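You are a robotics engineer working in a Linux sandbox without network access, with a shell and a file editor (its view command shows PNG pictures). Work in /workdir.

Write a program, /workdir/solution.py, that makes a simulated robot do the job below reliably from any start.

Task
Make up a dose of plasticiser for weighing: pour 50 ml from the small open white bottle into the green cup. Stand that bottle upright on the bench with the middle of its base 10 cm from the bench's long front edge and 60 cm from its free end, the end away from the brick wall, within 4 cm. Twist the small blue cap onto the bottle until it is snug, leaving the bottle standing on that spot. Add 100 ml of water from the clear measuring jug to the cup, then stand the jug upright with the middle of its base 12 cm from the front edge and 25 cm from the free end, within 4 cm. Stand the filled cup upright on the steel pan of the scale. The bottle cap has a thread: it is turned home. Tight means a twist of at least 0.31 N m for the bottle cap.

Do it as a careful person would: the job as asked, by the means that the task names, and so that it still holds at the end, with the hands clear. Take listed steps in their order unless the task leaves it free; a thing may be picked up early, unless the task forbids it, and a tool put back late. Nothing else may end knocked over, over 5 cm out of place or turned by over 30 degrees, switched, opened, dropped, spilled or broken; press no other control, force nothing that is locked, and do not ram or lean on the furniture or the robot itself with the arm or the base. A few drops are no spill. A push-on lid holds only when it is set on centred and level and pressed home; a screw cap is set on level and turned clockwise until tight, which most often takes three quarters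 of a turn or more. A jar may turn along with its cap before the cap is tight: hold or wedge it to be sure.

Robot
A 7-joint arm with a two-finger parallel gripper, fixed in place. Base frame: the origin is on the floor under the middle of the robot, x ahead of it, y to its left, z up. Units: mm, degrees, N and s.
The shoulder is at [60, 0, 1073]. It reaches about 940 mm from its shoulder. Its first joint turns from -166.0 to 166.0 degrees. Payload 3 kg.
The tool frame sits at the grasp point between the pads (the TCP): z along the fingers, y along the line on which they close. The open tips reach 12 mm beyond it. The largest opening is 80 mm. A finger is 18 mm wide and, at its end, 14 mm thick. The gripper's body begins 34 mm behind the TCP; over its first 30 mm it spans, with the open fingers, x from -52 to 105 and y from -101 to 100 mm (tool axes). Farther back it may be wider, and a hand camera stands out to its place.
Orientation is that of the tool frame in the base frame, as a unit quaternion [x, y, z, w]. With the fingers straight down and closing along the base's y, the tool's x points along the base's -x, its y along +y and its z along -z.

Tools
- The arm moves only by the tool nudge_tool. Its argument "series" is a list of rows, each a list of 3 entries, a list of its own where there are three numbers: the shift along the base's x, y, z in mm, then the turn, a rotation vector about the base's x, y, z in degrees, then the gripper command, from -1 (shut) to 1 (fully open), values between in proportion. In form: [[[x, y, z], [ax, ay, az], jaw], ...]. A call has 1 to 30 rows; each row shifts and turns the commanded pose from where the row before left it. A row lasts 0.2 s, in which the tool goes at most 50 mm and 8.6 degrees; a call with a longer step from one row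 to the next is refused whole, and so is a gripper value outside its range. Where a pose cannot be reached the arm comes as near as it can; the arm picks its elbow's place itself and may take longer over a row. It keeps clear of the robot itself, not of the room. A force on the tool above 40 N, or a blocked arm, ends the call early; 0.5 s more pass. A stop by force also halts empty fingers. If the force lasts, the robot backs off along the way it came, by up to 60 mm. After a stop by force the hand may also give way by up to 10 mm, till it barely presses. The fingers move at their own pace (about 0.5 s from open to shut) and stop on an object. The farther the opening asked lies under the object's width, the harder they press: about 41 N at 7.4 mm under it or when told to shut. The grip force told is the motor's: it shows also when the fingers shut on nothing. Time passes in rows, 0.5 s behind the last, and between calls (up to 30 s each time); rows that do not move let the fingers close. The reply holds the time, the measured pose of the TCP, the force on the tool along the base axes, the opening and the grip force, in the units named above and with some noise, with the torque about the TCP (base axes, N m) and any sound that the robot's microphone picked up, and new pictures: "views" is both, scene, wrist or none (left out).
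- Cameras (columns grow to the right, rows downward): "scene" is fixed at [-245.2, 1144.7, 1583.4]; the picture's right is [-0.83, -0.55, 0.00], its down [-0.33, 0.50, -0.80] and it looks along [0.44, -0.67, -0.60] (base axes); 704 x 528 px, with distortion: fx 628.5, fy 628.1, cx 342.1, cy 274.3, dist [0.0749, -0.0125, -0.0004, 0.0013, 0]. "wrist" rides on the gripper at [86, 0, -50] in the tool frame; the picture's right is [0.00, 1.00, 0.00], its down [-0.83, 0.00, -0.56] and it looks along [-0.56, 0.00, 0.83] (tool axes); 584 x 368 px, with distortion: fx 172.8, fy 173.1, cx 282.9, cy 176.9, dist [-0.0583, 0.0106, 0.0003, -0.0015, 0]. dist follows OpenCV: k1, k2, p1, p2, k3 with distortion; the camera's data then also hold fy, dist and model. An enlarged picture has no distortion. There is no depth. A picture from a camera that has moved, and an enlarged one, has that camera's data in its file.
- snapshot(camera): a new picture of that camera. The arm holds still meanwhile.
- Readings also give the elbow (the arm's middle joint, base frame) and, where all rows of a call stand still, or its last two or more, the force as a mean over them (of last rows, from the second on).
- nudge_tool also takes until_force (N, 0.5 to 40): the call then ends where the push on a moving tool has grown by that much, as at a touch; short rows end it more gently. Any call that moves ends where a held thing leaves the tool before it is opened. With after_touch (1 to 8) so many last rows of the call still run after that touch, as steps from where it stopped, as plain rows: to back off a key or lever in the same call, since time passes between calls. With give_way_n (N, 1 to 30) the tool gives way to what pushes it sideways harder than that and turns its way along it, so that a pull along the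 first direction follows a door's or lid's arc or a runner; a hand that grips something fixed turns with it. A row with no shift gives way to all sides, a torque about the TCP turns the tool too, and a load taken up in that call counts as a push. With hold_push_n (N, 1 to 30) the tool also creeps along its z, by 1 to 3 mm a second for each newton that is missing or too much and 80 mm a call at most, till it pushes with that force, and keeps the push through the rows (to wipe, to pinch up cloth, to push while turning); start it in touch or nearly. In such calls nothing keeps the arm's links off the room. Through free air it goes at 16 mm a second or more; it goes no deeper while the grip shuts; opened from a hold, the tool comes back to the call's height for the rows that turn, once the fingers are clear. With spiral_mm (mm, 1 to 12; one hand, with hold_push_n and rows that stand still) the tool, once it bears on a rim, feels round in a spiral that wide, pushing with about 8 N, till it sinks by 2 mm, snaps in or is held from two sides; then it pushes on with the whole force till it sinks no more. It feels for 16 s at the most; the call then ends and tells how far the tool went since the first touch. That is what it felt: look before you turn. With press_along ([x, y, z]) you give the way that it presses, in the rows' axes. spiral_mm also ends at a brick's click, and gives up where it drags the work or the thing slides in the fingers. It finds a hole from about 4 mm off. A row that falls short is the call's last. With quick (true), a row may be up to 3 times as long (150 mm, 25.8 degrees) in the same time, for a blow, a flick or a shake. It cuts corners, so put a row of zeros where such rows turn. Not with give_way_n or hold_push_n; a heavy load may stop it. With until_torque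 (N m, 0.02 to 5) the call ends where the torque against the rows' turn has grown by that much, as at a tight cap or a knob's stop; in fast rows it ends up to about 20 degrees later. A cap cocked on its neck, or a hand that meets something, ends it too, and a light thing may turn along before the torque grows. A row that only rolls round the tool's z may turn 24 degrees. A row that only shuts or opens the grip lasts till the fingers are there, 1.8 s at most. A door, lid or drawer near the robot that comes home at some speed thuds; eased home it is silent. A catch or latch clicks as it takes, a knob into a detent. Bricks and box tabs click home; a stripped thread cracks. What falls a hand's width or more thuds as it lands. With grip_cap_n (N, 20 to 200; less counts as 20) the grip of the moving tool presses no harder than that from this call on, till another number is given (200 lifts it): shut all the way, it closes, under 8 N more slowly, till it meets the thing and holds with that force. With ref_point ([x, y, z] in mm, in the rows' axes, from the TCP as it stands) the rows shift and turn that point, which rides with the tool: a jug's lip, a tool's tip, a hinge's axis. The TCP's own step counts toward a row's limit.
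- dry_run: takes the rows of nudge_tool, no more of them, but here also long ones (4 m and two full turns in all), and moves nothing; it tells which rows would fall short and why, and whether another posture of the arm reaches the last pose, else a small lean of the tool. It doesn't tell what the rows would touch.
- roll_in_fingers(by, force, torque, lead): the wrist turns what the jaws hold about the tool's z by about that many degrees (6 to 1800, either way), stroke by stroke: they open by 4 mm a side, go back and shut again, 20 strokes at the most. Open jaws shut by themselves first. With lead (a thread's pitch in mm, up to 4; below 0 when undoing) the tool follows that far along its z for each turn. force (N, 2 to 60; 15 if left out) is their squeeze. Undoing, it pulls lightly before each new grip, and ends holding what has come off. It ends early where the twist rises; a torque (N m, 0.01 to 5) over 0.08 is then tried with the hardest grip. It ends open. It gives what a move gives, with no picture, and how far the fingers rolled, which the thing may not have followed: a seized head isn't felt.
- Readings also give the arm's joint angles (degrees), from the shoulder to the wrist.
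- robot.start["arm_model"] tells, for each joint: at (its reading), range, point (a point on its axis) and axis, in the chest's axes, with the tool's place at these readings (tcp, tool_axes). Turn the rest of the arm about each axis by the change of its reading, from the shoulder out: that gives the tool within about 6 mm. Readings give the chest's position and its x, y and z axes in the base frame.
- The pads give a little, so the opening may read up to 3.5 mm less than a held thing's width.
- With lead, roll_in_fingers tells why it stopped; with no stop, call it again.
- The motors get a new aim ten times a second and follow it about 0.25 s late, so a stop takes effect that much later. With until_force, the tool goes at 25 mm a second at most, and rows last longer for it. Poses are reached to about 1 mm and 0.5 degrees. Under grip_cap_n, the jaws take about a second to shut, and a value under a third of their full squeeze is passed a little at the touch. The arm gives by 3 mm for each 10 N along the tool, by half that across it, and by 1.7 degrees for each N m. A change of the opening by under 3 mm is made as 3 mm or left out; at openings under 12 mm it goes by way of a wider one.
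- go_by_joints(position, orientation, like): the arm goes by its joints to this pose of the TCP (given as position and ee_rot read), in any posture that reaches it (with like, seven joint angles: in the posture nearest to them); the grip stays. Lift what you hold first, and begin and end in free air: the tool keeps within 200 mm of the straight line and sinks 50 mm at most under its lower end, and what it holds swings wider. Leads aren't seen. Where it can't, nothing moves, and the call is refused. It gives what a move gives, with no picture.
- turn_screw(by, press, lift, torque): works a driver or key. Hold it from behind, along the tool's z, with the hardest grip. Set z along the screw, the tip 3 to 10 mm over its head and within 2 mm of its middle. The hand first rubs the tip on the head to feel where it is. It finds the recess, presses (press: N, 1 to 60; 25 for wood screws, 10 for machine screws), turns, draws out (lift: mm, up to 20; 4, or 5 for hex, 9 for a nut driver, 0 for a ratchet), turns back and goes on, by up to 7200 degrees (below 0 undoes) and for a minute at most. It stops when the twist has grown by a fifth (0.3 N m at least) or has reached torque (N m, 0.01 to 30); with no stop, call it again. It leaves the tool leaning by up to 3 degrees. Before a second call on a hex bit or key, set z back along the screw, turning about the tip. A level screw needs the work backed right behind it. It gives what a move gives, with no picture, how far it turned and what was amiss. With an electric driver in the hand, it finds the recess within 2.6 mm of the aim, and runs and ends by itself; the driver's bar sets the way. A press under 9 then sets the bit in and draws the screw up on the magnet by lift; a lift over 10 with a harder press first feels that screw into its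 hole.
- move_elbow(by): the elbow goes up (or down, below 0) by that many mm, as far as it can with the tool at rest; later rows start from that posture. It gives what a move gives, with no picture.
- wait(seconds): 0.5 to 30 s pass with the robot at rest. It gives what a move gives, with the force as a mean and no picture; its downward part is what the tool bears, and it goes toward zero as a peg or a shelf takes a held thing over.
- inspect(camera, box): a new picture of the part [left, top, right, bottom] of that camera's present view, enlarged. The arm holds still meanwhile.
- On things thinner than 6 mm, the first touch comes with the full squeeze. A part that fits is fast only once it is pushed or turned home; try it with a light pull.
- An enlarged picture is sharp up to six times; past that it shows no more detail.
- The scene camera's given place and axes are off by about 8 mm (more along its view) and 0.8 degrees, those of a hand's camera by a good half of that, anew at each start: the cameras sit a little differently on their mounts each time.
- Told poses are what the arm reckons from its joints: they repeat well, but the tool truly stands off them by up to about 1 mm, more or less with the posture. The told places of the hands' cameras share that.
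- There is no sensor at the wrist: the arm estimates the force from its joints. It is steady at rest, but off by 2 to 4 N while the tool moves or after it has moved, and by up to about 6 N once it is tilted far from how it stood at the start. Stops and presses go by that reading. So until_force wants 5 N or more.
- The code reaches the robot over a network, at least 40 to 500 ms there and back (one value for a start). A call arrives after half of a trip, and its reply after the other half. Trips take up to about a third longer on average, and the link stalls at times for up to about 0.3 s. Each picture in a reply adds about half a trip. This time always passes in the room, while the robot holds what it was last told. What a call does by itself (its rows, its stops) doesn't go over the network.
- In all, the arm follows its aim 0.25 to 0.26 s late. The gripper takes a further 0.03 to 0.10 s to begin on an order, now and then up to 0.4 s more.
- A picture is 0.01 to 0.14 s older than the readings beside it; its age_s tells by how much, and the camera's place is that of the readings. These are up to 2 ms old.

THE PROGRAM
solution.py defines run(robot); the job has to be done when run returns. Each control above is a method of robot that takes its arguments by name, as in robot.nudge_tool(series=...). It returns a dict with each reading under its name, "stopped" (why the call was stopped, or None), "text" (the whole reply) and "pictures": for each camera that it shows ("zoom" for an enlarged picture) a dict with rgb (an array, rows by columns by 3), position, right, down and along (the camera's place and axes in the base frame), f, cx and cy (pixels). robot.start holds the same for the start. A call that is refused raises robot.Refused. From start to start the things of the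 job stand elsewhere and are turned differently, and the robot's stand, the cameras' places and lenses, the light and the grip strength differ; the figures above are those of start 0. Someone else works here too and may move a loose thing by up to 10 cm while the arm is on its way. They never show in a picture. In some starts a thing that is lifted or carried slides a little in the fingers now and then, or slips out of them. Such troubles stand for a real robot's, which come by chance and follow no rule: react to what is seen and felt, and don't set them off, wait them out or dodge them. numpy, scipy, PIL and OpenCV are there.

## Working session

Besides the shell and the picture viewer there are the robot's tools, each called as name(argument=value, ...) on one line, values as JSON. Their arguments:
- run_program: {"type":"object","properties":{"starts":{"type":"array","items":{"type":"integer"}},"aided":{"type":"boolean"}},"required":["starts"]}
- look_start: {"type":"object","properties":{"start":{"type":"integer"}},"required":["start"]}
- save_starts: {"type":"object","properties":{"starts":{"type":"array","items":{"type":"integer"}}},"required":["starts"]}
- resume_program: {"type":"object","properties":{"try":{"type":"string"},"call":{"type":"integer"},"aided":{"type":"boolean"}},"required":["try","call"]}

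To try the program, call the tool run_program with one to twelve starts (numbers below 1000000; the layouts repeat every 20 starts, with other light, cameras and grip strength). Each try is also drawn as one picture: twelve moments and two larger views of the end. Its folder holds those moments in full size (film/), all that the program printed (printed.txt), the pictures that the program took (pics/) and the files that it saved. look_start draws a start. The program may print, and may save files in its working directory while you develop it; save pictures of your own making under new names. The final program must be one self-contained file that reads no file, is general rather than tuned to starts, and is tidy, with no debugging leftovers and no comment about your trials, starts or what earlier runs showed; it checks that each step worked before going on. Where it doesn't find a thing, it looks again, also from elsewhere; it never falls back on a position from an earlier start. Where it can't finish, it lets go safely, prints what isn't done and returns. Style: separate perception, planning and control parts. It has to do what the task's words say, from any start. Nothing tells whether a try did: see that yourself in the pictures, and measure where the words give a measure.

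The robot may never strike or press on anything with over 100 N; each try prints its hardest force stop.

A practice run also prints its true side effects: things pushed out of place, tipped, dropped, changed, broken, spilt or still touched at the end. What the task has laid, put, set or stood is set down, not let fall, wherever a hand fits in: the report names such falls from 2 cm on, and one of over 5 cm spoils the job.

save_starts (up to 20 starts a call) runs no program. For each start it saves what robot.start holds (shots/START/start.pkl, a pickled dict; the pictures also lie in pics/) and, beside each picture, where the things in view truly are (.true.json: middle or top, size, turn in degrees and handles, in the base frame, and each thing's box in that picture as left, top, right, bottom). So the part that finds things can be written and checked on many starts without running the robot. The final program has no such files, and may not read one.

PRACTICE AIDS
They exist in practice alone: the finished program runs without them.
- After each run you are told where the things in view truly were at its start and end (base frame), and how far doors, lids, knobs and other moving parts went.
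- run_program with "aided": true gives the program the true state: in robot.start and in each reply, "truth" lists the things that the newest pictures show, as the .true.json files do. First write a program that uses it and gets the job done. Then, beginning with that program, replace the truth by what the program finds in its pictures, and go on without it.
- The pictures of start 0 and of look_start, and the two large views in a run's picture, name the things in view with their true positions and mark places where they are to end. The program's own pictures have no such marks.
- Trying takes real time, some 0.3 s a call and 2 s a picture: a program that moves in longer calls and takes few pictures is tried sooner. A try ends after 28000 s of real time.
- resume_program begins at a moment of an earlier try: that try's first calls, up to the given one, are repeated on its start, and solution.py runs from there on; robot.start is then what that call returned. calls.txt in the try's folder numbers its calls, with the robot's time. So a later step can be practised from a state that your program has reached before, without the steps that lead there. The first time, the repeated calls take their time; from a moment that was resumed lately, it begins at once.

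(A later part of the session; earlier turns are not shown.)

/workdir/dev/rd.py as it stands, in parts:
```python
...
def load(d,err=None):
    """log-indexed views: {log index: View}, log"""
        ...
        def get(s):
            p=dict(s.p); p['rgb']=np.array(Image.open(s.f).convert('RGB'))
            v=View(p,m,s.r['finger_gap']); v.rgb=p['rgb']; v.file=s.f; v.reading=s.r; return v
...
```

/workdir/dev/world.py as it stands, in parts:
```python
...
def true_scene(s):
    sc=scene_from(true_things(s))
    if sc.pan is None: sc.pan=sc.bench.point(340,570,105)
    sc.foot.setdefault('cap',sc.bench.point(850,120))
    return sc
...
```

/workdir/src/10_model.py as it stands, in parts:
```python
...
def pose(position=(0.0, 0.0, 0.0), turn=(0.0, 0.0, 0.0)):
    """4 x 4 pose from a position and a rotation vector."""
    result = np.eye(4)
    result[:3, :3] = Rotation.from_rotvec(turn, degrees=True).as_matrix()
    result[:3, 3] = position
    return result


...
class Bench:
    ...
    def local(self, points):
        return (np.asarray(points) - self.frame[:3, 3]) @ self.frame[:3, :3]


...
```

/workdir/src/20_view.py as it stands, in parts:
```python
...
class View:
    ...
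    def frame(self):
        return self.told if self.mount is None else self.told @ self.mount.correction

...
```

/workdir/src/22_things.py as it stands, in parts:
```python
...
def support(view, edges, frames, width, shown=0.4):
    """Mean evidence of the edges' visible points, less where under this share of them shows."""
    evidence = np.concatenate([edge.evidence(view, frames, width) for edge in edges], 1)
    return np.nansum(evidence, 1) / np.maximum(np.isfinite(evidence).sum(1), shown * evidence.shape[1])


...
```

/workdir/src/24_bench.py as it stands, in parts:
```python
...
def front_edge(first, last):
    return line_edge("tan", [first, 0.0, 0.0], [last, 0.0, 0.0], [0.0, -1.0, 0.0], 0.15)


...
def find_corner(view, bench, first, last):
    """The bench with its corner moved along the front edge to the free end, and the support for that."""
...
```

View /workdir/runs/035_start69/film.png

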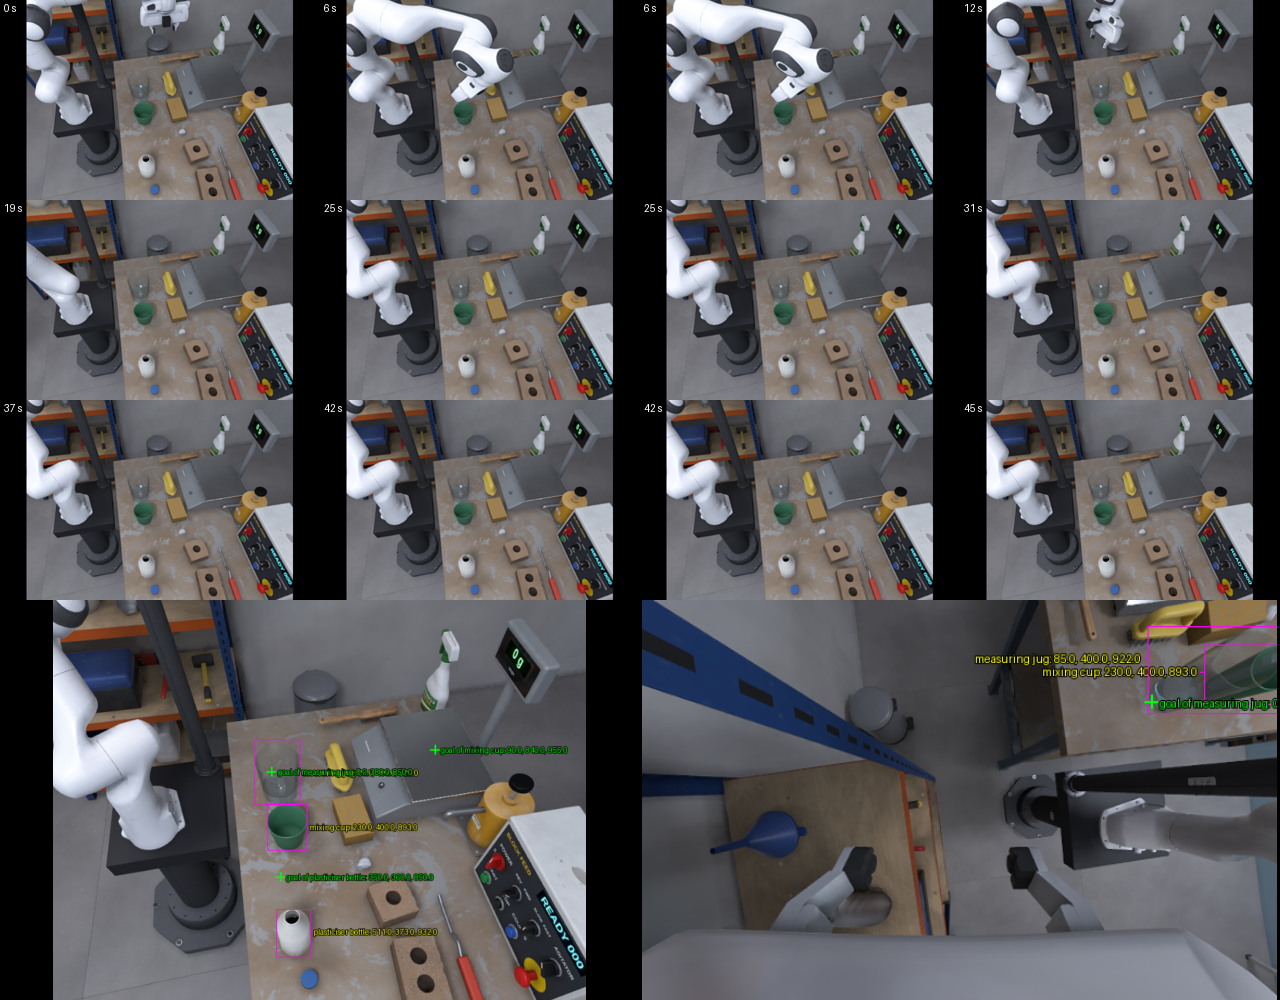

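```bash
cd /workdir; python3 - <<'EOF'
import pickle,json
L=pickle.load(open('runs/035_start69/log.pkl','rb'))
for i,(n,k,r) in enumerate(L):
    if 'position' in r: print(i,n,r['position'],r['joint angles'],r['elbow'],r['force'],(r.get('stopped') or '')[:50])
for s in range(20): print(s,[round(x) for x in json.load(open(f'shots/{s}/pics/000_scene.json'))['position']],end='; ')
EOF
```

```text
0 start [30.4, 540.8, 1256.4] [78.4, -2.9, 14.2, 94.6, 0.7, 88.2, 92.6] [53.1, 66.9, 1393.1] [0.0, 0.0, 0.0] 
1 go_by_joints [166.5, 497.6, 1210.2] [68.8, 1.5, 6.6, 93.9, 5.9, 100.6, 56.3] [84.0, 88.1, 1387.0] [-0.8, 1.2, -0.5] 
2 go_by_joints [271.1, 424.6, 1180.4] [58.1, 6.2, 0.2, 93.0, 11.2, 113.2, 20.0] [120.9, 99.1, 1378.0] [0.1, 1.5, -1.2] 
7 go_by_joints [-48.5, 428.5, 1150.3] [80.6, 1.3, 27.7, 103.5, -7.9, 108.8, -12.1] [34.9, 85.1, 1387.0] [1.6, 1.0, -0.6] 
11 go_by_joints [528.2, 229.6, 1070.5] [25.3, 9.3, 1.3, 104.0, -1.2, 88.9, -49.3] [178.9, 58.1, 1371.1] [0.1, 1.9, -0.1] 
12 go_by_joints [416.5, -471.6, 1008.3] [-34.8, 16.8, -19.6, 105.1, 4.7, 68.3, -85.3] [180.1, -117.0, 1353.2] [0.3, 0.2, -1.1] 
13 go_by_joints [-389.4, -479.7, 1003.8] [-91.9, 24.9, -43.9, 105.7, 11.5, 48.4, -122.3] [-3.0, -184.9, 1335.0] [0.0, -0.6, -0.9] 
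14 go_by_joints [-544.8, 375.9, 1098.4] [-151.6, 30.6, -65.2, 106.7, 14.0, 27.9, -156.3] [-143.8, -25.1, 1326.9] [-0.4, -0.5, -0.4] 
16 go_by_joints [-591.9, 311.7, 1153.2] [-155.5, 42.1, -62.5, 75.9, 0.8, 69.0, -107.4] [-189.0, -33.1, 1282.1] [23.4, -0.8, -11.5] 
18 go_by_joints [-592.6, 312.8, 1157.3] [-155.3, 41.6, -62.6, 76.2, 0.2, 68.4, -108.5] [-186.9, -33.1, 1284.0] [0.7, -0.3, -1.3] the force on the tool passed its limit at 40 N (th
19 nudge_tool [-593.7, 274.4, 1208.2] [-154.0, 40.4, -63.0, 68.8, -0.8, 78.2, -108.0] [-182.1, -36.2, 1288.9] [17.8, 0.9, -9.8] 
20 go_by_joints [-596.2, 263.9, 1207.6] [-152.6, 39.6, -63.1, 70.0, -0.6, 77.5, -106.5] [-177.9, -40.9, 1293.0] [5.6, -2.6, -1.2] the force on the tool passed its limit at 40 N (th
21 nudge_tool [-597.2, 231.0, 1257.3] [-154.1, 40.1, -62.3, 59.3, -0.7, 87.6, -107.1] [-182.0, -36.0, 1290.0] [24.6, 7.4, -16.5] 
22 go_by_joints [-603.4, 199.6, 1252.9] [-148.9, 35.8, -62.1, 65.8, 0.1, 82.8, -103.2] [-163.0, -48.9, 1306.8] [2.3, -2.2, -1.0] the force on the tool passed its limit at 62 N (th
23 nudge_tool [-596.7, 190.0, 1272.5] [-150.8, 37.5, -61.6, 59.2, -0.7, 89.9, -104.4] [-170.9, -45.9, 1299.8] [-0.7, -1.0, 1.9] stopped in row 5: the force on the tool passed its
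24 go_by_joints [-599.1, 176.9, 1264.8] [-148.6, 36.3, -61.5, 62.0, -0.9, 88.3, -103.2] [-163.9, -52.0, 1304.1] [6.6, -2.0, -2.1] the force on the tool passed its limit at 40 N (th
25 nudge_tool [-597.7, 177.8, 1271.1] [-149.4, 36.8, -61.3, 60.1, -1.1, 89.9, -104.1] [-166.9, -49.9, 1301.9] [9.0, -1.3, -8.7] 
26 go_by_joints [-599.2, 161.5, 1268.4] [-147.2, 35.1, -61.1, 62.4, -0.7, 88.6, -101.8] [-159.0, -55.9, 1307.8] [5.0, -3.3, -2.7] the force on the tool passed its limit at 40 N (th
27 nudge_tool [-598.0, 163.3, 1274.2] [-148.6, 36.1, -60.7, 59.8, -0.9, 90.8, -103.6] [-164.2, -53.0, 1305.0] [5.0, -0.8, -6.4] 
0 [-245, 1145, 1583]; 1 [-455, 1294, 1715]; 2 [838, 642, 1820]; 3 [-355, 971, 1550]; 4 [-45, -598, 1786]; 5 [-203, 1138, 1519]; 6 [-184, 945, 1767]; 7 [882, 139, 1660]; 8 [761, 257, 1804]; 9 [-299, 807, 1769]; 10 [812, -132, 1551]; 11 [1055, 533, 1773]; 12 [-55, 1264, 2110]; 13 [730, 151, 1752]; 14 [-121, 1133, 1707]; 15 [866, 588, 1822]; 16 [-493, 693, 1509]; 17 [-269, 1144, 1589]; 18 [-278, 556, 1827]; 19 [930, 257, 1805]; 
```

```bash
cd /workdir; cat > /tmp/ce.py <<'EOF'
import sys,os; sys.path.insert(0,'/workdir/dev')
from rd import *
rows=[]
for d in sorted(glob.glob('/workdir/runs/0[23]*_start*')):
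    if not os.path.exists(d+'/log.pkl'): continue
    try: V,L,m=load(d)
    except Exception as e: continue
    s=int(d.split('start')[1]); B=true_scene(s).bench
    if L[0][2]['t']>0: continue
    for i in sorted(V):
        if L[i][0]=='snapshot' and i<=24:
            try: v=V[i].get()
            except Exception: continue
            e=B.local(v.eye)
            if v.frame[2,2]>-0.95 or e[0]<-100 or e[0]>620: continue
            b,r=find_corner(v,B,e[0]-150,e[0]+120)
            on=support(v,[front_edge(e[0]-130,e[0])],B.frame[None],7.0)[0]
            on2=max(support(v,[front_edge(e[0]-130,e[0])],np.array([B.frame@pose([0,k,0]) for k in (-8,-4,0,4,8)]),7.0))
            rows.append((e[0],d[-11:],B.local(b.frame[:3,3])[0],r,on,on2))
rows.sort()
for lo,hi in ((-100,150),(150,300),(300,620)):
    R=[r for r in rows if lo<=r[0]<hi]; print(lo,hi,len(R))
    for r in (R if hi==150 else sorted(R,key=lambda r:-r[3])[:5]+sorted(R,key=lambda r:r[5])[:5]): print('  eye %.0f %s end %.0f rating %.2f on %.2f %.2f'%r)
EOF
python3 /tmp/ce.py
```

```text
-100 150 10
  eye 8 034_start74 end -4 rating 0.89 on 0.11 0.11
  eye 16 034_start42 end -2 rating 0.84 on 0.19 0.19
  eye 26 034_start67 end -6 rating 0.75 on 0.32 0.34
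  eye 31 034_start79 end 3 rating 0.87 on 0.26 0.27
  eye 34 035_start76 end -0 rating 0.91 on 0.28 0.28
  eye 34 034_start76 end -0 rating 0.90 on 0.28 0.28
  eye 38 034_start60 end 6 rating 0.88 on 0.26 0.26
  eye 40 034_start75 end -4 rating 0.85 on 0.00 0.14
  eye 46 034_start51 end -4 rating 0.95 on 0.38 0.38
  eye 78 030_start44 end 4 rating 0.72 on 0.52 0.52
150 300 39
  eye 150 /023_start6 end 4 rating 0.79 on 0.85 0.91
  eye 188 027_start21 end 294 rating 0.54 on 0.18 0.92
  eye 219 032_start67 end 217 rating 0.36 on 0.32 0.76
  eye 224 035_start76 end 114 rating 0.36 on 0.91 0.93
  eye 224 034_start76 end 112 rating 0.36 on 0.91 0.94
  eye 219 033_start80 end 217 rating 0.27 on 0.69 0.70
  eye 211 034_start74 end 65 rating 0.29 on 0.56 0.72
  eye 220 031_start53 end 220 rating 0.23 on 0.72 0.72
  eye 218 034_start67 end 216 rating 0.35 on 0.32 0.73
  eye 217 034_start60 end 71 rating 0.33 on 0.73 0.73
300 620 102
  eye 577 033_start75 end 511 rating 0.62 on 0.36 0.36
  eye 483 033_start75 end 569 rating 0.60 on 0.19 0.33
  eye 484 034_start75 end 568 rating 0.60 on 0.18 0.33
  eye 483 033_start75 end 569 rating 0.60 on 0.19 0.35
  eye 485 034_start75 end 569 rating 0.59 on 0.18 0.33
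  eye 483 033_start75 end 569 rating 0.60 on 0.19 0.33
  eye 485 034_start75 end 569 rating 0.59 on 0.18 0.33
  eye 484 034_start75 end 568 rating 0.60 on 0.18 0.33
  eye 483 033_start75 end 569 rating 0.60 on 0.19 0.35
  eye 577 033_start75 end 511 rating 0.62 on 0.36 0.36
```

```bash
cd /workdir && ls src dev && wc -l src/* && cat src/45_observer.py
```

```text
dev:
__pycache__
base.py
build.py
cal.py
data.py
geo.py
held_bottle.pkl
held_jug.pkl
heldset.py
hl.py
kin.py
lib.py
m0.npy
mont.py
plot.py
rd.py
replay.py
showlog.py
tail_cal.py
tail_cal2.py
tail_cal3.py
tail_cap.py
tail_flow.py
tail_full.py
tail_log.py
tail_survey.py
tail_twist.py
world.py

src:
10_model.py
20_view.py
22_things.py
24_bench.py
26_close.py
30_plan.py
35_manoeuvre.py
40_control.py
45_observer.py
50_hands.py
60_job.py
   153 src/10_model.py
   214 src/20_view.py
   212 src/22_things.py
    75 src/24_bench.py
   131 src/26_close.py
   261 src/30_plan.py
   303 src/35_manoeuvre.py
   130 src/40_control.py
   194 src/45_observer.py
   473 src/50_hands.py
   118 src/60_job.py
  2264 total


class Observer:
    """Takes the hand's camera to where it can see, and keeps the scene up to date."""

    LOOK_HEIGHT = 370.0
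    ALONG_THE_BENCH = (250.0, 500.0, 750.0, 1000.0)

    def __init__(self, arm, planner):
        self.arm, self.planner, self.scene = arm, planner, planner.scene
        first = arm.robot.start["pictures"]["wrist"]
        self.mount = Mount(np.linalg.inv(arm.tool) @ camera_pose(first))
        self.camera = self.view_of(first)
        self.yaws = []

    def view_of(self, picture):
        return View(picture, self.mount, self.arm.gap)

    def wide(self):
        return self.view_of(self.arm.robot.snapshot(camera="wrist")["pictures"]["wrist"])

    def enlarged(self, low, high):
        size = np.array(self.camera.hidden.shape[::-1])
        half = np.clip((np.clip(high, 0, size) - np.clip(low, 0, size)) / 2.0, size / 12.0, size / 2.0)
        middle = np.clip((np.clip(high, 0, size) + np.clip(low, 0, size)) / 2.0, half, size - half)
        box = np.round(np.r_[middle - half, middle + half]).astype(int).tolist()
        return self.view_of(self.arm.robot.inspect(camera="wrist", box=box)["pictures"]["zoom"])

    def doubled(self):
        """The middle of the picture, twice as large."""
        size = np.array(self.camera.hidden.shape[::-1])
        return self.enlarged(size * 0.24, size * 0.74)

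    def close_up(self, points):
        self.camera.told = self.arm.tool @ self.mount.in_tool
        pixels = self.camera.project(points)
        return self.enlarged(pixels.min(0) - 4.0, pixels.max(0) + 4.0)

    def close_up_of(self, name, foot, margin=16.0):
        extra = 40.0 * (name == "jug")
        return self.close_up(np.vstack([foot + circle(radius + margin + extra * (height > 0.0), 12) + height * UP
                                        for radius, height in OUTLINE[name]]))

    def go_to_view(self, camera, target):
        """Aim the camera at a target, turned otherwise than for the last looks; tells whether it could."""
        way = self.planner.way_to_view(self.arm.joints, camera, target, self.arm.gap, self.yaws[-3:])
        if way is not None:
            self.arm.swing(way)
            self.yaws.append(bearing((self.arm.tool @ self.mount.in_tool)[:3, 1]))
        return way is not None

    def go_over(self, place, height=LOOK_HEIGHT):
        """Look down on a place, from nearer to the robot if it must be."""
        inward = heading(bearing(ARM_FOOT - place))
        return any(self.go_to_view(place + (height + rise) * UP + back * inward, place)
                   for rise, back in ((0.0, 0.0), (0.0, 90.0), (60.0, -60.0), (0.0, 180.0)))

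    # ---- the things of the job

    def face(self, name):
        """What a thing is told by, and how high over its foot that is: a capped bottle by its cap."""
        return ("cap", CAP_HOME * UP) if name == "bottle" and self.scene.capped else (name, 0.0 * UP)

    def confirm(self, name, foot, yaw=None, reach=8.0, held=None, strictness=1.0):
        """Take a close look where a thing should stand and note it if it does. Gives that picture, or None."""
        shape, rise = self.face(name)
        view = self.close_up_of(shape, foot + rise)
        if held is not None:
            view = view.without_thing(*held)
        foot, yaw, rating = fit_thing(view, shape, foot + rise, yaw, reach)
        if rating < strictness * LEAST_SUPPORT[shape] or (shape == "bottle" and not has_dark_mouth(view, foot)):
            return None
        self.scene.foot[name], self.scene.yaw[name] = foot - rise, yaw
        return view

    def spot(self, name, view=None, held=None):
        """Seek a thing from where the arm is; tells whether it was seen."""
        scene = self.scene
        if name in scene.foot and self.confirm(name, scene.foot[name], held=held):
            return True
        view = view or self.wide()
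        if held is not None:
            view = view.without_thing(*held)
        shape, rise = self.face(name)
        level = scene.foot[name][2] if name in scene.foot else BENCH_Z
        frame = pose(rise + (level - BENCH_Z) * UP) @ (scene.bench.frame if scene.bench else pose(BENCH_Z * UP))
        x, y, _ = eye_in(frame, view)
        ys = np.arange(10.0, 340.0, 2.0) if scene.bench and level < PAN_Z else np.arange(y - 350.0, y + 350.0, 2.0)
        found = likely_feet(view, shape, frame, np.arange(x - 350.0, x + 350.0, 2.0), ys)
        return any(self.confirm(name, foot - rise, reach=12.0, held=held)
                   for foot, _, rating in found if rating > 0.6 * LEAST_SUPPORT[shape])

    def locate(self, name):
        """Find a thing from above: where it was last seen, else anywhere along the bench."""
        scene = self.scene
        places = [scene.bench.point(u, 140.0) for u in self.ALONG_THE_BENCH]
        if name in scene.foot:
            places = [scene.foot[name]] + sorted(places, key=lambda place: np.linalg.norm(place - scene.foot[name]))
        for place in places:
            if self.go_over(place) and self.spot(name):
                if np.linalg.norm(scene.foot[name] - place) < 60.0 or not self.go_over(scene.foot[name]) or self.spot(name):
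                    return scene.foot[name]
        raise Trouble(f"the {name} is not to be seen")

    def check_others(self, name=None, held=None):
        """Follow up the other things in view that no longer stand where they stood."""
        view = self.wide() if held is None else self.wide().without_thing(*held)
        for other, foot in list(self.scene.foot.items()):
            shape, rise = self.face(other)
            shows = np.isfinite(view.sample("light", foot + rise + circle(40.0, 8) + HEIGHT[shape] * UP)).all()
            if other != name and shows:
                if fit_thing(view, shape, foot + rise, self.scene.yaw.get(other))[2] < 0.8 * LEAST_SUPPORT[shape]:
                    self.spot(other, view, held)

    # ---- the first look round

    def find_cup(self):
        """Bring the camera over the cup, led by the start pictures or else by a look round."""
        level, span = pose(BENCH_Z * UP), np.arange(-900.0, 1000.0, 6.0)
        found = [each for view in (View(self.arm.robot.start["pictures"]["scene"]), self.camera)
                 for each in likely_feet(view, "cup", level, span, span)]
        places = [foot for foot, _, rating in sorted(found, key=lambda each: -each[2])[:2] if rating > 0.4]
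        around = bearing(self.arm.tool[:3, 3] - ARM_FOOT) + np.array([0.0, 50.0, -50.0, 100.0, -100.0])
        places += list(ARM_FOOT * [1.0, 1.0, 0.0] + BENCH_Z * UP + 430.0 * heading(around))
        for place in places:
            if self.go_over(place, 420.0) and self.spot("cup"):
                if np.linalg.norm(self.scene.foot["cup"] - place) < 100.0 or self.go_over(self.scene.foot["cup"], 420.0):
                    return
        raise Trouble("the cup is not to be seen")

    def find_bench(self):
        """Find the front edge from over the cup and follow it to the free end. Gives the pictures taken."""
        cup, views = self.scene.foot["cup"], []
        for _ in range(3):
            views += [self.doubled(), self.wide()]
            bench, rating = find_front(views[-1], cup)
            if rating > 0.4:
                break
            self.go_over(cup, 450.0)
        else:
            raise Trouble("the bench's front edge is not to be seen")
        self.scene.bench = Bench(bench.point(-900.0, 0.0), bench.yaw)
        for along in (-260.0, -400.0, -150.0, -520.0):
            if self.go_over(bench.point(along, 140.0), 390.0):
                views += [self.doubled(), self.wide()]
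                corner, rating = find_corner(views[-1], bench, -900.0, -60.0)
                if rating > 0.53:
                    self.scene.bench = corner
                    return views
        raise Trouble("the bench's free end is not to be seen")

    def sight_end(self):
        """Find the free end again from right over it, where nothing but the floor shows beyond. Gives that picture."""
        bench = self.scene.bench
        for u, v, height in ((45.0, 160.0, 340.0), (20.0, 100.0, 400.0), (70.0, 220.0, 400.0), (70.0, 40.0, 300.0)):
            if self.go_to_view(bench.point(u, v, height), bench.point(u, v + 20.0)):
                view = self.wide()
                corner, rating = find_corner(view, bench, -70.0, 70.0)
                if rating > 0.6:
                    self.scene.bench = corner
                    return view
        raise Trouble("the bench's free end is not to be seen from above")

    def find_pan(self):
        bench = self.scene.bench
        for u, v, height in ((340.0, 260.0, 430.0), (450.0, 290.0, 440.0), (260.0, 230.0, 470.0)):
            if self.go_to_view(bench.point(u, v, height), bench.point(u, 520.0, PAN_Z - BENCH_Z)):
                pan, rating = find_pan([self.wide()], bench)
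                if rating > 0.6:
                    self.scene.pan = pan
                    return
        raise Trouble("the scale's pan is not to be seen")

    def survey(self):
        """Find the bench, the pan and all things of the job, and learn how the camera sits."""
        scene = self.scene
        self.find_cup()
        views = self.find_bench()
        self.mount.learn(views[::2], scene.bench)
        self.spot("jug", views[-1])
        end_view = self.sight_end()
        self.find_pan()
        for u, height in ((760.0, 390.0), (580.0, 310.0)):
            if self.go_over(scene.bench.point(u, 130.0), height):
                views += [self.doubled(), self.wide()]
                self.mount.learn(views[-2:-1], scene.bench)
                for name in ("bottle", "cap"):
                    if name not in scene.foot:
                        self.spot(name, views[-1])
        scene.bench = refit_bench(views[1::2], end_view, scene.bench)
        self.spot("cup", views[-1])
        for name in ("jug", "cap", "bottle"):
            if name not in scene.foot:
                self.locate(name)
```

```bash
cd /workdir && cat src/24_bench.py src/30_plan.py
```

```text
# ---- finding the bench and the pan

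def line_edge(channel, start, end, outward, full, signed=True):
    points = np.linspace(start, end, int(np.linalg.norm(np.subtract(end, start)) / 10.0) + 1)
    return Edge(channel, points, np.tile(outward, (len(points), 1)), full, signed=signed)


def front_edge(first, last):
    return line_edge("tan", [first, 0.0, 0.0], [last, 0.0, 0.0], [0.0, -1.0, 0.0], 0.15)


def find_front(view, cup):
    """The bench's front edge, between the robot and the cup: (bench with its corner abreast of the cup, support)."""
    edges = [front_edge(-300.0, 500.0)]

    def frames(tried):
        keys = np.zeros((len(tried), 5))
        keys[:, :3], keys[:, 3] = cup - tried[:, :1] * heading(tried[:, 1] + 90.0), tried[:, 1]
        return stance(keys)

    across = bearing(cup - ARM_FOOT) - 90.0
    tried = np.array(list(itertools.product(np.arange(30.0, 360.0, 6.0), across + np.arange(-84.0, 85.0, 2.0))))
    best = tried[np.argmax(support(view, edges, frames(tried), 12.0))]
    best, rating = best_of(lambda each: support(view, edges, frames(each), 5.0), best, [3.0, 0.7], 5)
    return Bench(frames(best[None])[0, :3, 3], wrap(best[1])), rating


def end_edge():
    return line_edge("tan", [0.0, 12.0, 0.0], [0.0, 330.0, 0.0], [-1.0, 0.0, 0.0], 0.15)


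def find_corner(view, bench, first, last):
    """The bench with its corner moved along the front edge to the free end, and the support for that."""
    frames = np.array([bench.frame @ pose([u, 0.0, 0.0]) for u in np.arange(first, last, 2.0)])
    ratings = (support(view, [end_edge()], frames, 7.0) + 0.3 * support(view, [front_edge(10.0, 150.0)], frames, 7.0)
               - 0.3 * np.maximum(support(view, [front_edge(-150.0, -10.0)], frames, 7.0), 0.0))
    ratings = np.convolve(ratings, np.ones(5) / 5.0, "same")
    return Bench(frames[np.argmax(ratings), :3, 3], bench.yaw), float(ratings.max())


def find_pan(views, bench):
    """The middle of the scale's pan and the support for it."""
    wide, deep = PAN_SIZE[0] / 2, PAN_SIZE[1] / 2
    ahead, below = SCALE_FRONT[0], SCALE_FRONT[1] - (PAN_Z - BENCH_Z)
    edges = [line_edge("light", [-wide, y, 0.0], [wide, y, 0.0], [0.0, 1.0, 0.0], 0.25, signed=False) for y in (-deep, deep)]
    edges += [line_edge("tan", [x, -deep, 0.0], [x, deep / 2, 0.0], [-np.sign(x), 0.0, 0.0], 0.12) for x in (-wide, wide)]
    edges.append(line_edge("tan", [-wide, -ahead, below], [wide, -ahead, below], [0.0, 1.0, 0.0], 0.12))

    def rate(tried, width):
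        keys = np.column_stack([carried(bench.frame, np.column_stack([tried[:, :2], np.full(len(tried), PAN_Z - BENCH_Z)])),
                                bench.yaw + tried[:, 2], np.zeros(len(tried))])
        return sum(support(view, edges, stance(keys), width, 0.85) for view in views) / len(views)

    tried = np.array(list(itertools.product(np.arange(150.0, 650.0, 6.0), np.arange(420.0, 720.0, 6.0), [0.0])))
    starts = tried[np.argsort(-rate(tried, 6.0))[:12]]
    best, rating = max((best_of(lambda each: rate(each, 3.5), start, [3.0, 3.0, 1.5], 2, 2) for start in starts),
                       key=lambda found: found[1])
    return bench.point(best[0], best[1], PAN_Z - BENCH_Z), rating


def refit_bench(views, end_view, bench):
    """The bench's corner and yaw that best fit its front edge in some pictures and its free end in another."""
    front = line_edge("tan", [10.0, 0.0, 0.0], [900.0, 0.0, 0.0], [0.0, -1.0, 0.0], 0.5)

    def frames(tried):
        return np.array([bench.frame @ pose([u, v, 0.0], [0.0, 0.0, turn]) for u, v, turn in tried])

    def rate(tried):
        fronts = sum(support(view, [front], frames(tried), 3.0, 1.0) for view in views)
        return fronts + 0.3 * support(end_view, [end_edge()], frames(tried), 3.0)

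    best, _ = best_of(rate, np.zeros(3), [3.0, 3.0, 0.3], 6, 3)
    return Bench(frames([best])[0, :3, 3], bench.yaw + best[2])


# ======================================================================================
# Planning
# ======================================================================================

LINKS = ((0, 333, 0), (0, 0, -90), (0, 316, 90), (82.5, 0, 90), (-82.5, 384, -90), (0, 0, 90), (88, 0, 90))
JOINT_SIGN = np.array([1, 1, 1, -1, 1, -1, 1.0])
JOINT_ZERO = np.radians([0, 0, 0, 0, 0, 180, 45])
JOINT_RANGE = np.radians([[-164, 164], [-99, 99], [-164, 164], [6, 174], [-164, 164], [-33, 179], [-209, 119]])
ARM_FOOT = np.array([60.0, 0.0, 740.0])
STAND_POLE = np.array([-160.0, 170.0])
WRIST_TO_TCP = pose([0, 0, 207], [0, 0, 135])
WRIST_CAMERA = pose([86, 0, -50], [0, -34.3, 0]) @ pose(turn=[0, 0, 90])

# Balls (x, y, z, radius) that cover the arm, by the frame that carries them; frame 7 is the tool.
ARM_BALLS = {
    2: [[0, 0, -90, 65], [82, 45, 0, 62]],
    3: [[0, 0, 45, 62], [-82, 90, 0, 62]],
    4: [[0, 0, -220, 60], [0, 65, -140, 45], [0, 90, -70, 42], [0, 80, 0, 54], [0, 20, 0, 54]],
    5: [[0, 0, 0, 56], [88, 35, 0, 50], [88, -15, 0, 50]],
    6: [[0, 0, 75, 48], [45, 45, 82, 32]],
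}
HAND_BALLS = np.array([[x, y, z, 22.0] for x in (-11, 11) for y in (-81, -40, 0, 40, 81) for z in (-55, -90)]
                      + [[86, 0, -55, 24], [52, 0, -78, 16], [-35, 0, -75, 20]], float)
FINGER_BALLS = np.array([[0, 7, 3, 10], [0, 10, -12, 11], [0, 15, -26, 13]], float)

GOOD_JOINT_MARGIN = 20.0
GOOD_CLEARANCE = 25.0
LEAST_SAFETY = 0.12


def chain(joints):
    """Frames of the seven links and the tool for a batch of postures: (n, 8, 4, 4)."""
    angles = np.atleast_2d(joints) * JOINT_SIGN + JOINT_ZERO
    frames = np.empty((len(angles), 8, 4, 4))
    frame = pose(ARM_FOOT)
    for index, (reach, rise, twist) in enumerate(LINKS):
        ct, st = np.cos(np.radians(twist)), np.sin(np.radians(twist))
        c, s = np.cos(angles[:, index]), np.sin(angles[:, index])
        link = np.zeros((len(angles), 4, 4))
        link[:, 0, 0], link[:, 0, 1], link[:, 0, 3] = c, -s, reach
        link[:, 1, 0], link[:, 1, 1], link[:, 1, 2], link[:, 1, 3] = s * ct, c * ct, -st, -st * rise
        link[:, 2, 0], link[:, 2, 1], link[:, 2, 2], link[:, 2, 3] = s * st, c * st, ct, ct * rise
        link[:, 3, 3] = 1.0
        frame = frames[:, index] = frame @ link
    frames[:, 7] = frame @ WRIST_TO_TCP
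    return frames


def step_toward(joints, targets, damping=1e-4):
    """One least-motion step of each posture toward its tool pose, and the miss before it."""
    frames = chain(joints)
    tool = frames[:, 7]
    axes = frames[:, :7, :3, 2] * JOINT_SIGN[:, None]
    levers = (tool[:, None, :3, 3] - frames[:, :7, :3, 3]) / 1000.0
    columns = np.concatenate([np.cross(axes, levers), axes], 2)
    miss = np.concatenate([(targets[..., :3, 3] - tool[:, :3, 3]) / 1000.0,
                           np.radians(turn_between(tool, targets))], 1)
    gram = np.swapaxes(columns, 1, 2) @ columns + damping * np.eye(6)
    step = (columns @ np.linalg.solve(gram, miss[..., None]))[..., 0]
    step *= np.minimum(1.0, 0.5 / (np.abs(step).max(1, keepdims=True) + 1e-9))
    return joints + step, np.linalg.norm(miss, axis=1)


def joint_margin(joints):
    return np.degrees(np.minimum(joints - JOINT_RANGE[:, 0], JOINT_RANGE[:, 1] - joints).min(-1))


def postures(targets):
    """Different elbow-up postures that reach these tool poses: (index of the pose, joints)."""
    seeds = np.radians([[swing, 10, -swing, 110, roll, 70, 0] for swing in (-45, 0, 45) for roll in (-100, 0, 100)])
    index = np.repeat(np.arange(len(targets)), len(seeds))
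    joints = np.tile(seeds, (len(targets), 1))
    offset = targets[index, :3, 3] - 207.0 * targets[index, :3, 2] - ARM_FOOT
    joints[:, 0] += np.arctan2(offset[:, 1], offset[:, 0])
    across = np.swapaxes(chain(joints)[:, 7, :3, :3], 1, 2) @ targets[index, :3, :3]
    joints[:, 6] += np.arctan2(across[:, 1, 0] - across[:, 0, 1], across[:, 0, 0] + across[:, 1, 1])
    for _ in range(25):
        joints, miss = step_toward(joints, targets[index], 1e-3)
    middle = JOINT_RANGE.mean(1)
    joints = middle + np.radians(wrap(np.degrees(joints - middle)))
    kept = []
    for i in np.flatnonzero((miss < 2e-3) & (joint_margin(joints) > 3.0) & (np.abs(joints[:, 2]) < 1.5)):
        if all(index[i] != index[k] or np.abs(joints[i] - joints[k]).max() > 0.4 for k in kept[-len(seeds):]):
            kept.append(i)
    return index[kept], joints[kept]


def body_balls(name):
    """Balls that cover a thing, in its own frame."""
    outline = OUTLINE[name]
    balls = []
    for height in np.linspace(12.0, max(HEIGHT[name] - 12.0, 12.0), max(1, int(HEIGHT[name] / 35))):
        radius = np.interp(height, outline[:, 1], outline[:, 0])
        balls += [[x, y, height, 14.0] for x, y, _ in circle(radius - 12.0, 8)]
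    if name == "jug":
        balls += [[-96.0, 0, height, 12.0] for height in (37, 70, 100, 128)] + [[JUG_SPOUT - 10, 0, 137, 11.0]]
    return np.array(balls)


class Planner:
    """Rates tool paths by how the arm would follow them, and finds safe ways through free air."""

    def __init__(self, scene):
        self.scene = scene

    def without(self, name):
        """A planner for when this thing has left its place."""
        scene = copy.copy(self.scene)
        scene.foot = {other: foot for other, foot in scene.foot.items() if other != name}
        return Planner(scene)

    def distance(self, points, ignore=()):
        """Distance of points from the furniture, the clutter and the job's things."""
        scene = self.scene
        result = np.hypot(*(points[..., :2] - STAND_POLE).T).T - 50.0
        if scene.bench is None:
            return np.minimum(result, points[..., 2] - BENCH_Z - 200.0)
        local = scene.bench.local(points)
        far = 1e4
        if scene.pan is None:
            boxes = [(-far, far, 250.0, far, 110.0), (-far, far, 450.0, far, 300.0), (-far, far, 640.0, far, 425.0)]
        else:
            u, v, _ = scene.bench.local(scene.pan)
            boxes = [(-far, far, v - 300, far, 60.0),            # the row of bricks and tools
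                     (u - 130, u + 45, v - 297, far, 86.0),      # the brush in that row
                     (u - 165, u + 165, v - 205, far, 106.0),    # the scale
                     (u + 175, far, v - 90, far, 300.0),         # the pump and the control box
                     (-far, u - 180, v + 60, far, 275.0),        # the spray bottle
                     (-far, far, v + 115, far, 425.0)]           # the scale's display
        boxes.append((-far, -300.0, -far, far, far))             # the rack beyond the free end
        if "bench" not in ignore:
            boxes.append((0.0, far, 0.0, far, 0.0))
        for u0, u1, v0, v1, top in boxes:
            du = np.maximum(np.maximum(u0 - local[..., 0], local[..., 0] - u1), 0.0)
            dv = np.maximum(np.maximum(v0 - local[..., 1], local[..., 1] - v1), 0.0)
            dz = np.maximum(local[..., 2] - top, 0.0)
            result = np.minimum(result, np.sqrt(du * du + dv * dv + dz * dz))
        for name, foot in scene.foot.items():
            if name in ignore:
                continue
            posts = [(foot, OUTLINE[name], HEIGHT[name] + (6.0 if name == "bottle" else 0.0))]
            if name == "jug":
                spout = heading(scene.yaw[name])
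                posts += [(foot - 92.0 * spout, np.array([[13.0, 0.0]]), JUG_HANDLE_Z[1]),
                          (foot + 50.0 * spout, np.array([[0.0, 110.0], [21.0, 145.0]]), HEIGHT[name])]
            for centre, outline, top in posts:
                offset = points - centre
                side = np.hypot(offset[..., 0], offset[..., 1]) - np.interp(offset[..., 2], outline[:, 1], outline[:, 0])
                result = np.minimum(result, np.hypot(np.maximum(side, 0.0), np.maximum(offset[..., 2] - top, 0.0)))
        return result

    def clearance(self, joints, opening, load=None, touching=()):
        """Least room round the arm, hand and load; fingers and load may touch what is named."""
        frames = chain(joints)

        def from_own_body(centres):
            offset = centres - ARM_FOOT
            return np.hypot(np.hypot(offset[..., 0], offset[..., 1]), np.maximum(offset[..., 2] - 350.0, 0.0)) - 115.0

        taken = tuple(name for name in touching if name != "bench" and load is None)
        fingers = FINGER_BALLS + [0.0, opening / 2, 0.0, 0.0]
        groups = [(frame, balls, ()) for frame, balls in ARM_BALLS.items()]
        groups += [(7, HAND_BALLS, taken), (7, np.vstack([fingers, fingers * [1, -1, 1, 1]]), touching)]
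        if load is not None:
            groups.append((7, load, touching))
        room = np.full(len(frames), np.inf)
        for frame, balls, ignore in groups:
            balls = np.asarray(balls, float)
            centres = placed(balls[:, :3], frames[:, frame])
            distance = self.distance(centres, ignore)
            if frame >= 5:
                distance = np.minimum(distance, from_own_body(centres))
            room = np.minimum(room, (distance - balls[:, 3]).min(1))
        return room

    def follow(self, joints, paths, opening, load=None, touching=()):
        """Let each posture follow its path (n, steps, 4, 4). Gives safety (1 is ample), end joints, travel."""
        joints = np.array(np.atleast_2d(joints))
        safety, travel = np.ones(len(joints)), np.zeros(len(joints))
        for step in range(paths.shape[1]):
            live = np.flatnonzero(safety > -1.0)
            if not len(live):
                break
            now = joints[live]
            for _ in range(3):
                now, miss = step_toward(now, paths[live, step])
            stride = np.degrees(np.abs(now - joints[live]).max(1))
            safety[live] = np.min([safety[live], joint_margin(now) / GOOD_JOINT_MARGIN,
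                                   (np.degrees(now[:, 3]) - 30.0) / GOOD_JOINT_MARGIN,
                                   self.clearance(now, opening, load, touching) / GOOD_CLEARANCE,
                                   (40.0 - stride) / 20.0, np.where(miss < 4e-3, 1.0, -2.0)], axis=0)
            joints[live] = now
            travel[live] += stride
        return safety, joints, travel

    def sweep(self, start, ends, opening, load=None):
        """Safety of straight moves in joint space from one posture to each of several."""
        ends = np.atleast_2d(ends)
        shares = np.linspace(0.0, 1.0, 25)[1:, None, None]
        way = (start + shares * (ends - start)).reshape(-1, 7)
        room = self.clearance(way, opening, load).reshape(len(shares), -1).min(0)
        return np.minimum(1.0, room / min(GOOD_CLEARANCE, max(self.clearance(start, opening, load)[0], 5.0)))

    def way(self, start, end, opening):
        """Postures to pass through from one posture to another, or None."""
        if self.sweep(start, end, opening)[0] > 0.95:
            return [end]
        vias = np.array([(1 - share) * start + share * end for share in (0.25, 0.5, 0.75)
                         for _ in range(6)])
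        vias[:, 1] -= np.radians(np.tile([10, 20, 30, 10, 20, 0], 3))
        vias[:, 3] -= np.radians(np.tile([10, 20, 30, 30, 45, 20], 3))
        safety = np.minimum(self.sweep(start, vias, opening), self.sweep(end, vias, opening))
        safety[joint_margin(vias) < 3.0] = -1.0
        best = int(np.argmax(safety))
        return [vias[best], end] if safety[best] > 0.6 else None

    def best_way(self, start, ends, merits, opening):
        """Which of these postures to take, by their merit and the way there: (index, way) or None."""
        costs = np.degrees(np.abs(ends - start) * [1, 1, 1, 1, 1, 1, 0.3]).max(1) / 600.0
        for index in np.argsort(costs - merits)[:8]:
            way = self.way(start, ends[index], opening) if merits[index] > LEAST_SAFETY else None
            if way is not None:
                return index, way
        return None

    def way_to_view(self, start, camera, target, opening, unlike=()):
        """A way to a posture with the hand's camera at one point and aimed at another, or None."""
        yaws = np.arange(0.0, 360.0, 20.0)
        index, ends = postures(np.array([view_pose(camera, target, yaw) for yaw in yaws]))
        if not len(index):
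            return None
        merits = np.min([np.ones(len(ends)), joint_margin(ends) / GOOD_JOINT_MARGIN,
                         self.clearance(ends, opening) / GOOD_CLEARANCE], axis=0)
        for yaw in unlike:
            merits *= 1.0 - 0.3 * np.cos(np.radians(yaws[index] - yaw) / 2) ** 4
        choice = self.best_way(start, ends, merits, opening)
        return choice and choice[1]


def view_pose(camera, target, yaw):
    """The tool's pose that aims the hand's camera at a target, the picture's down being toward yaw."""
    return aimed_pose(camera, target - camera, heading(yaw)) @ pose(turn=[0, 0, -90]) @ np.linalg.inv(WRIST_CAMERA)


def key_path(keys, held, step=35.0, turn=9.0):
    """Tool paths (n, steps, 4, 4) that take a held thing through key stances (n, keys, 5)."""
    keys = np.asarray(keys, float)
    pieces = []
    for index in range(keys.shape[1] - 1):
        change = keys[:, index + 1] - keys[:, index]
        count = max(np.linalg.norm(change[:, :3], axis=1).max() / step, np.abs(change[:, 3:]).max() / turn)
        shares = np.linspace(0.0, 1.0, int(np.ceil(count + 1e-6)) + 1)[1:, None]
        pieces.append(keys[:, index, None] + shares * change[:, None])
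    return stance(np.concatenate(pieces, 1)) @ np.linalg.inv(held)


def load_balls(name, held):
    balls = body_balls(name)
    return np.column_stack([carried(held, balls[:, :3]), balls[:, 3]])
```

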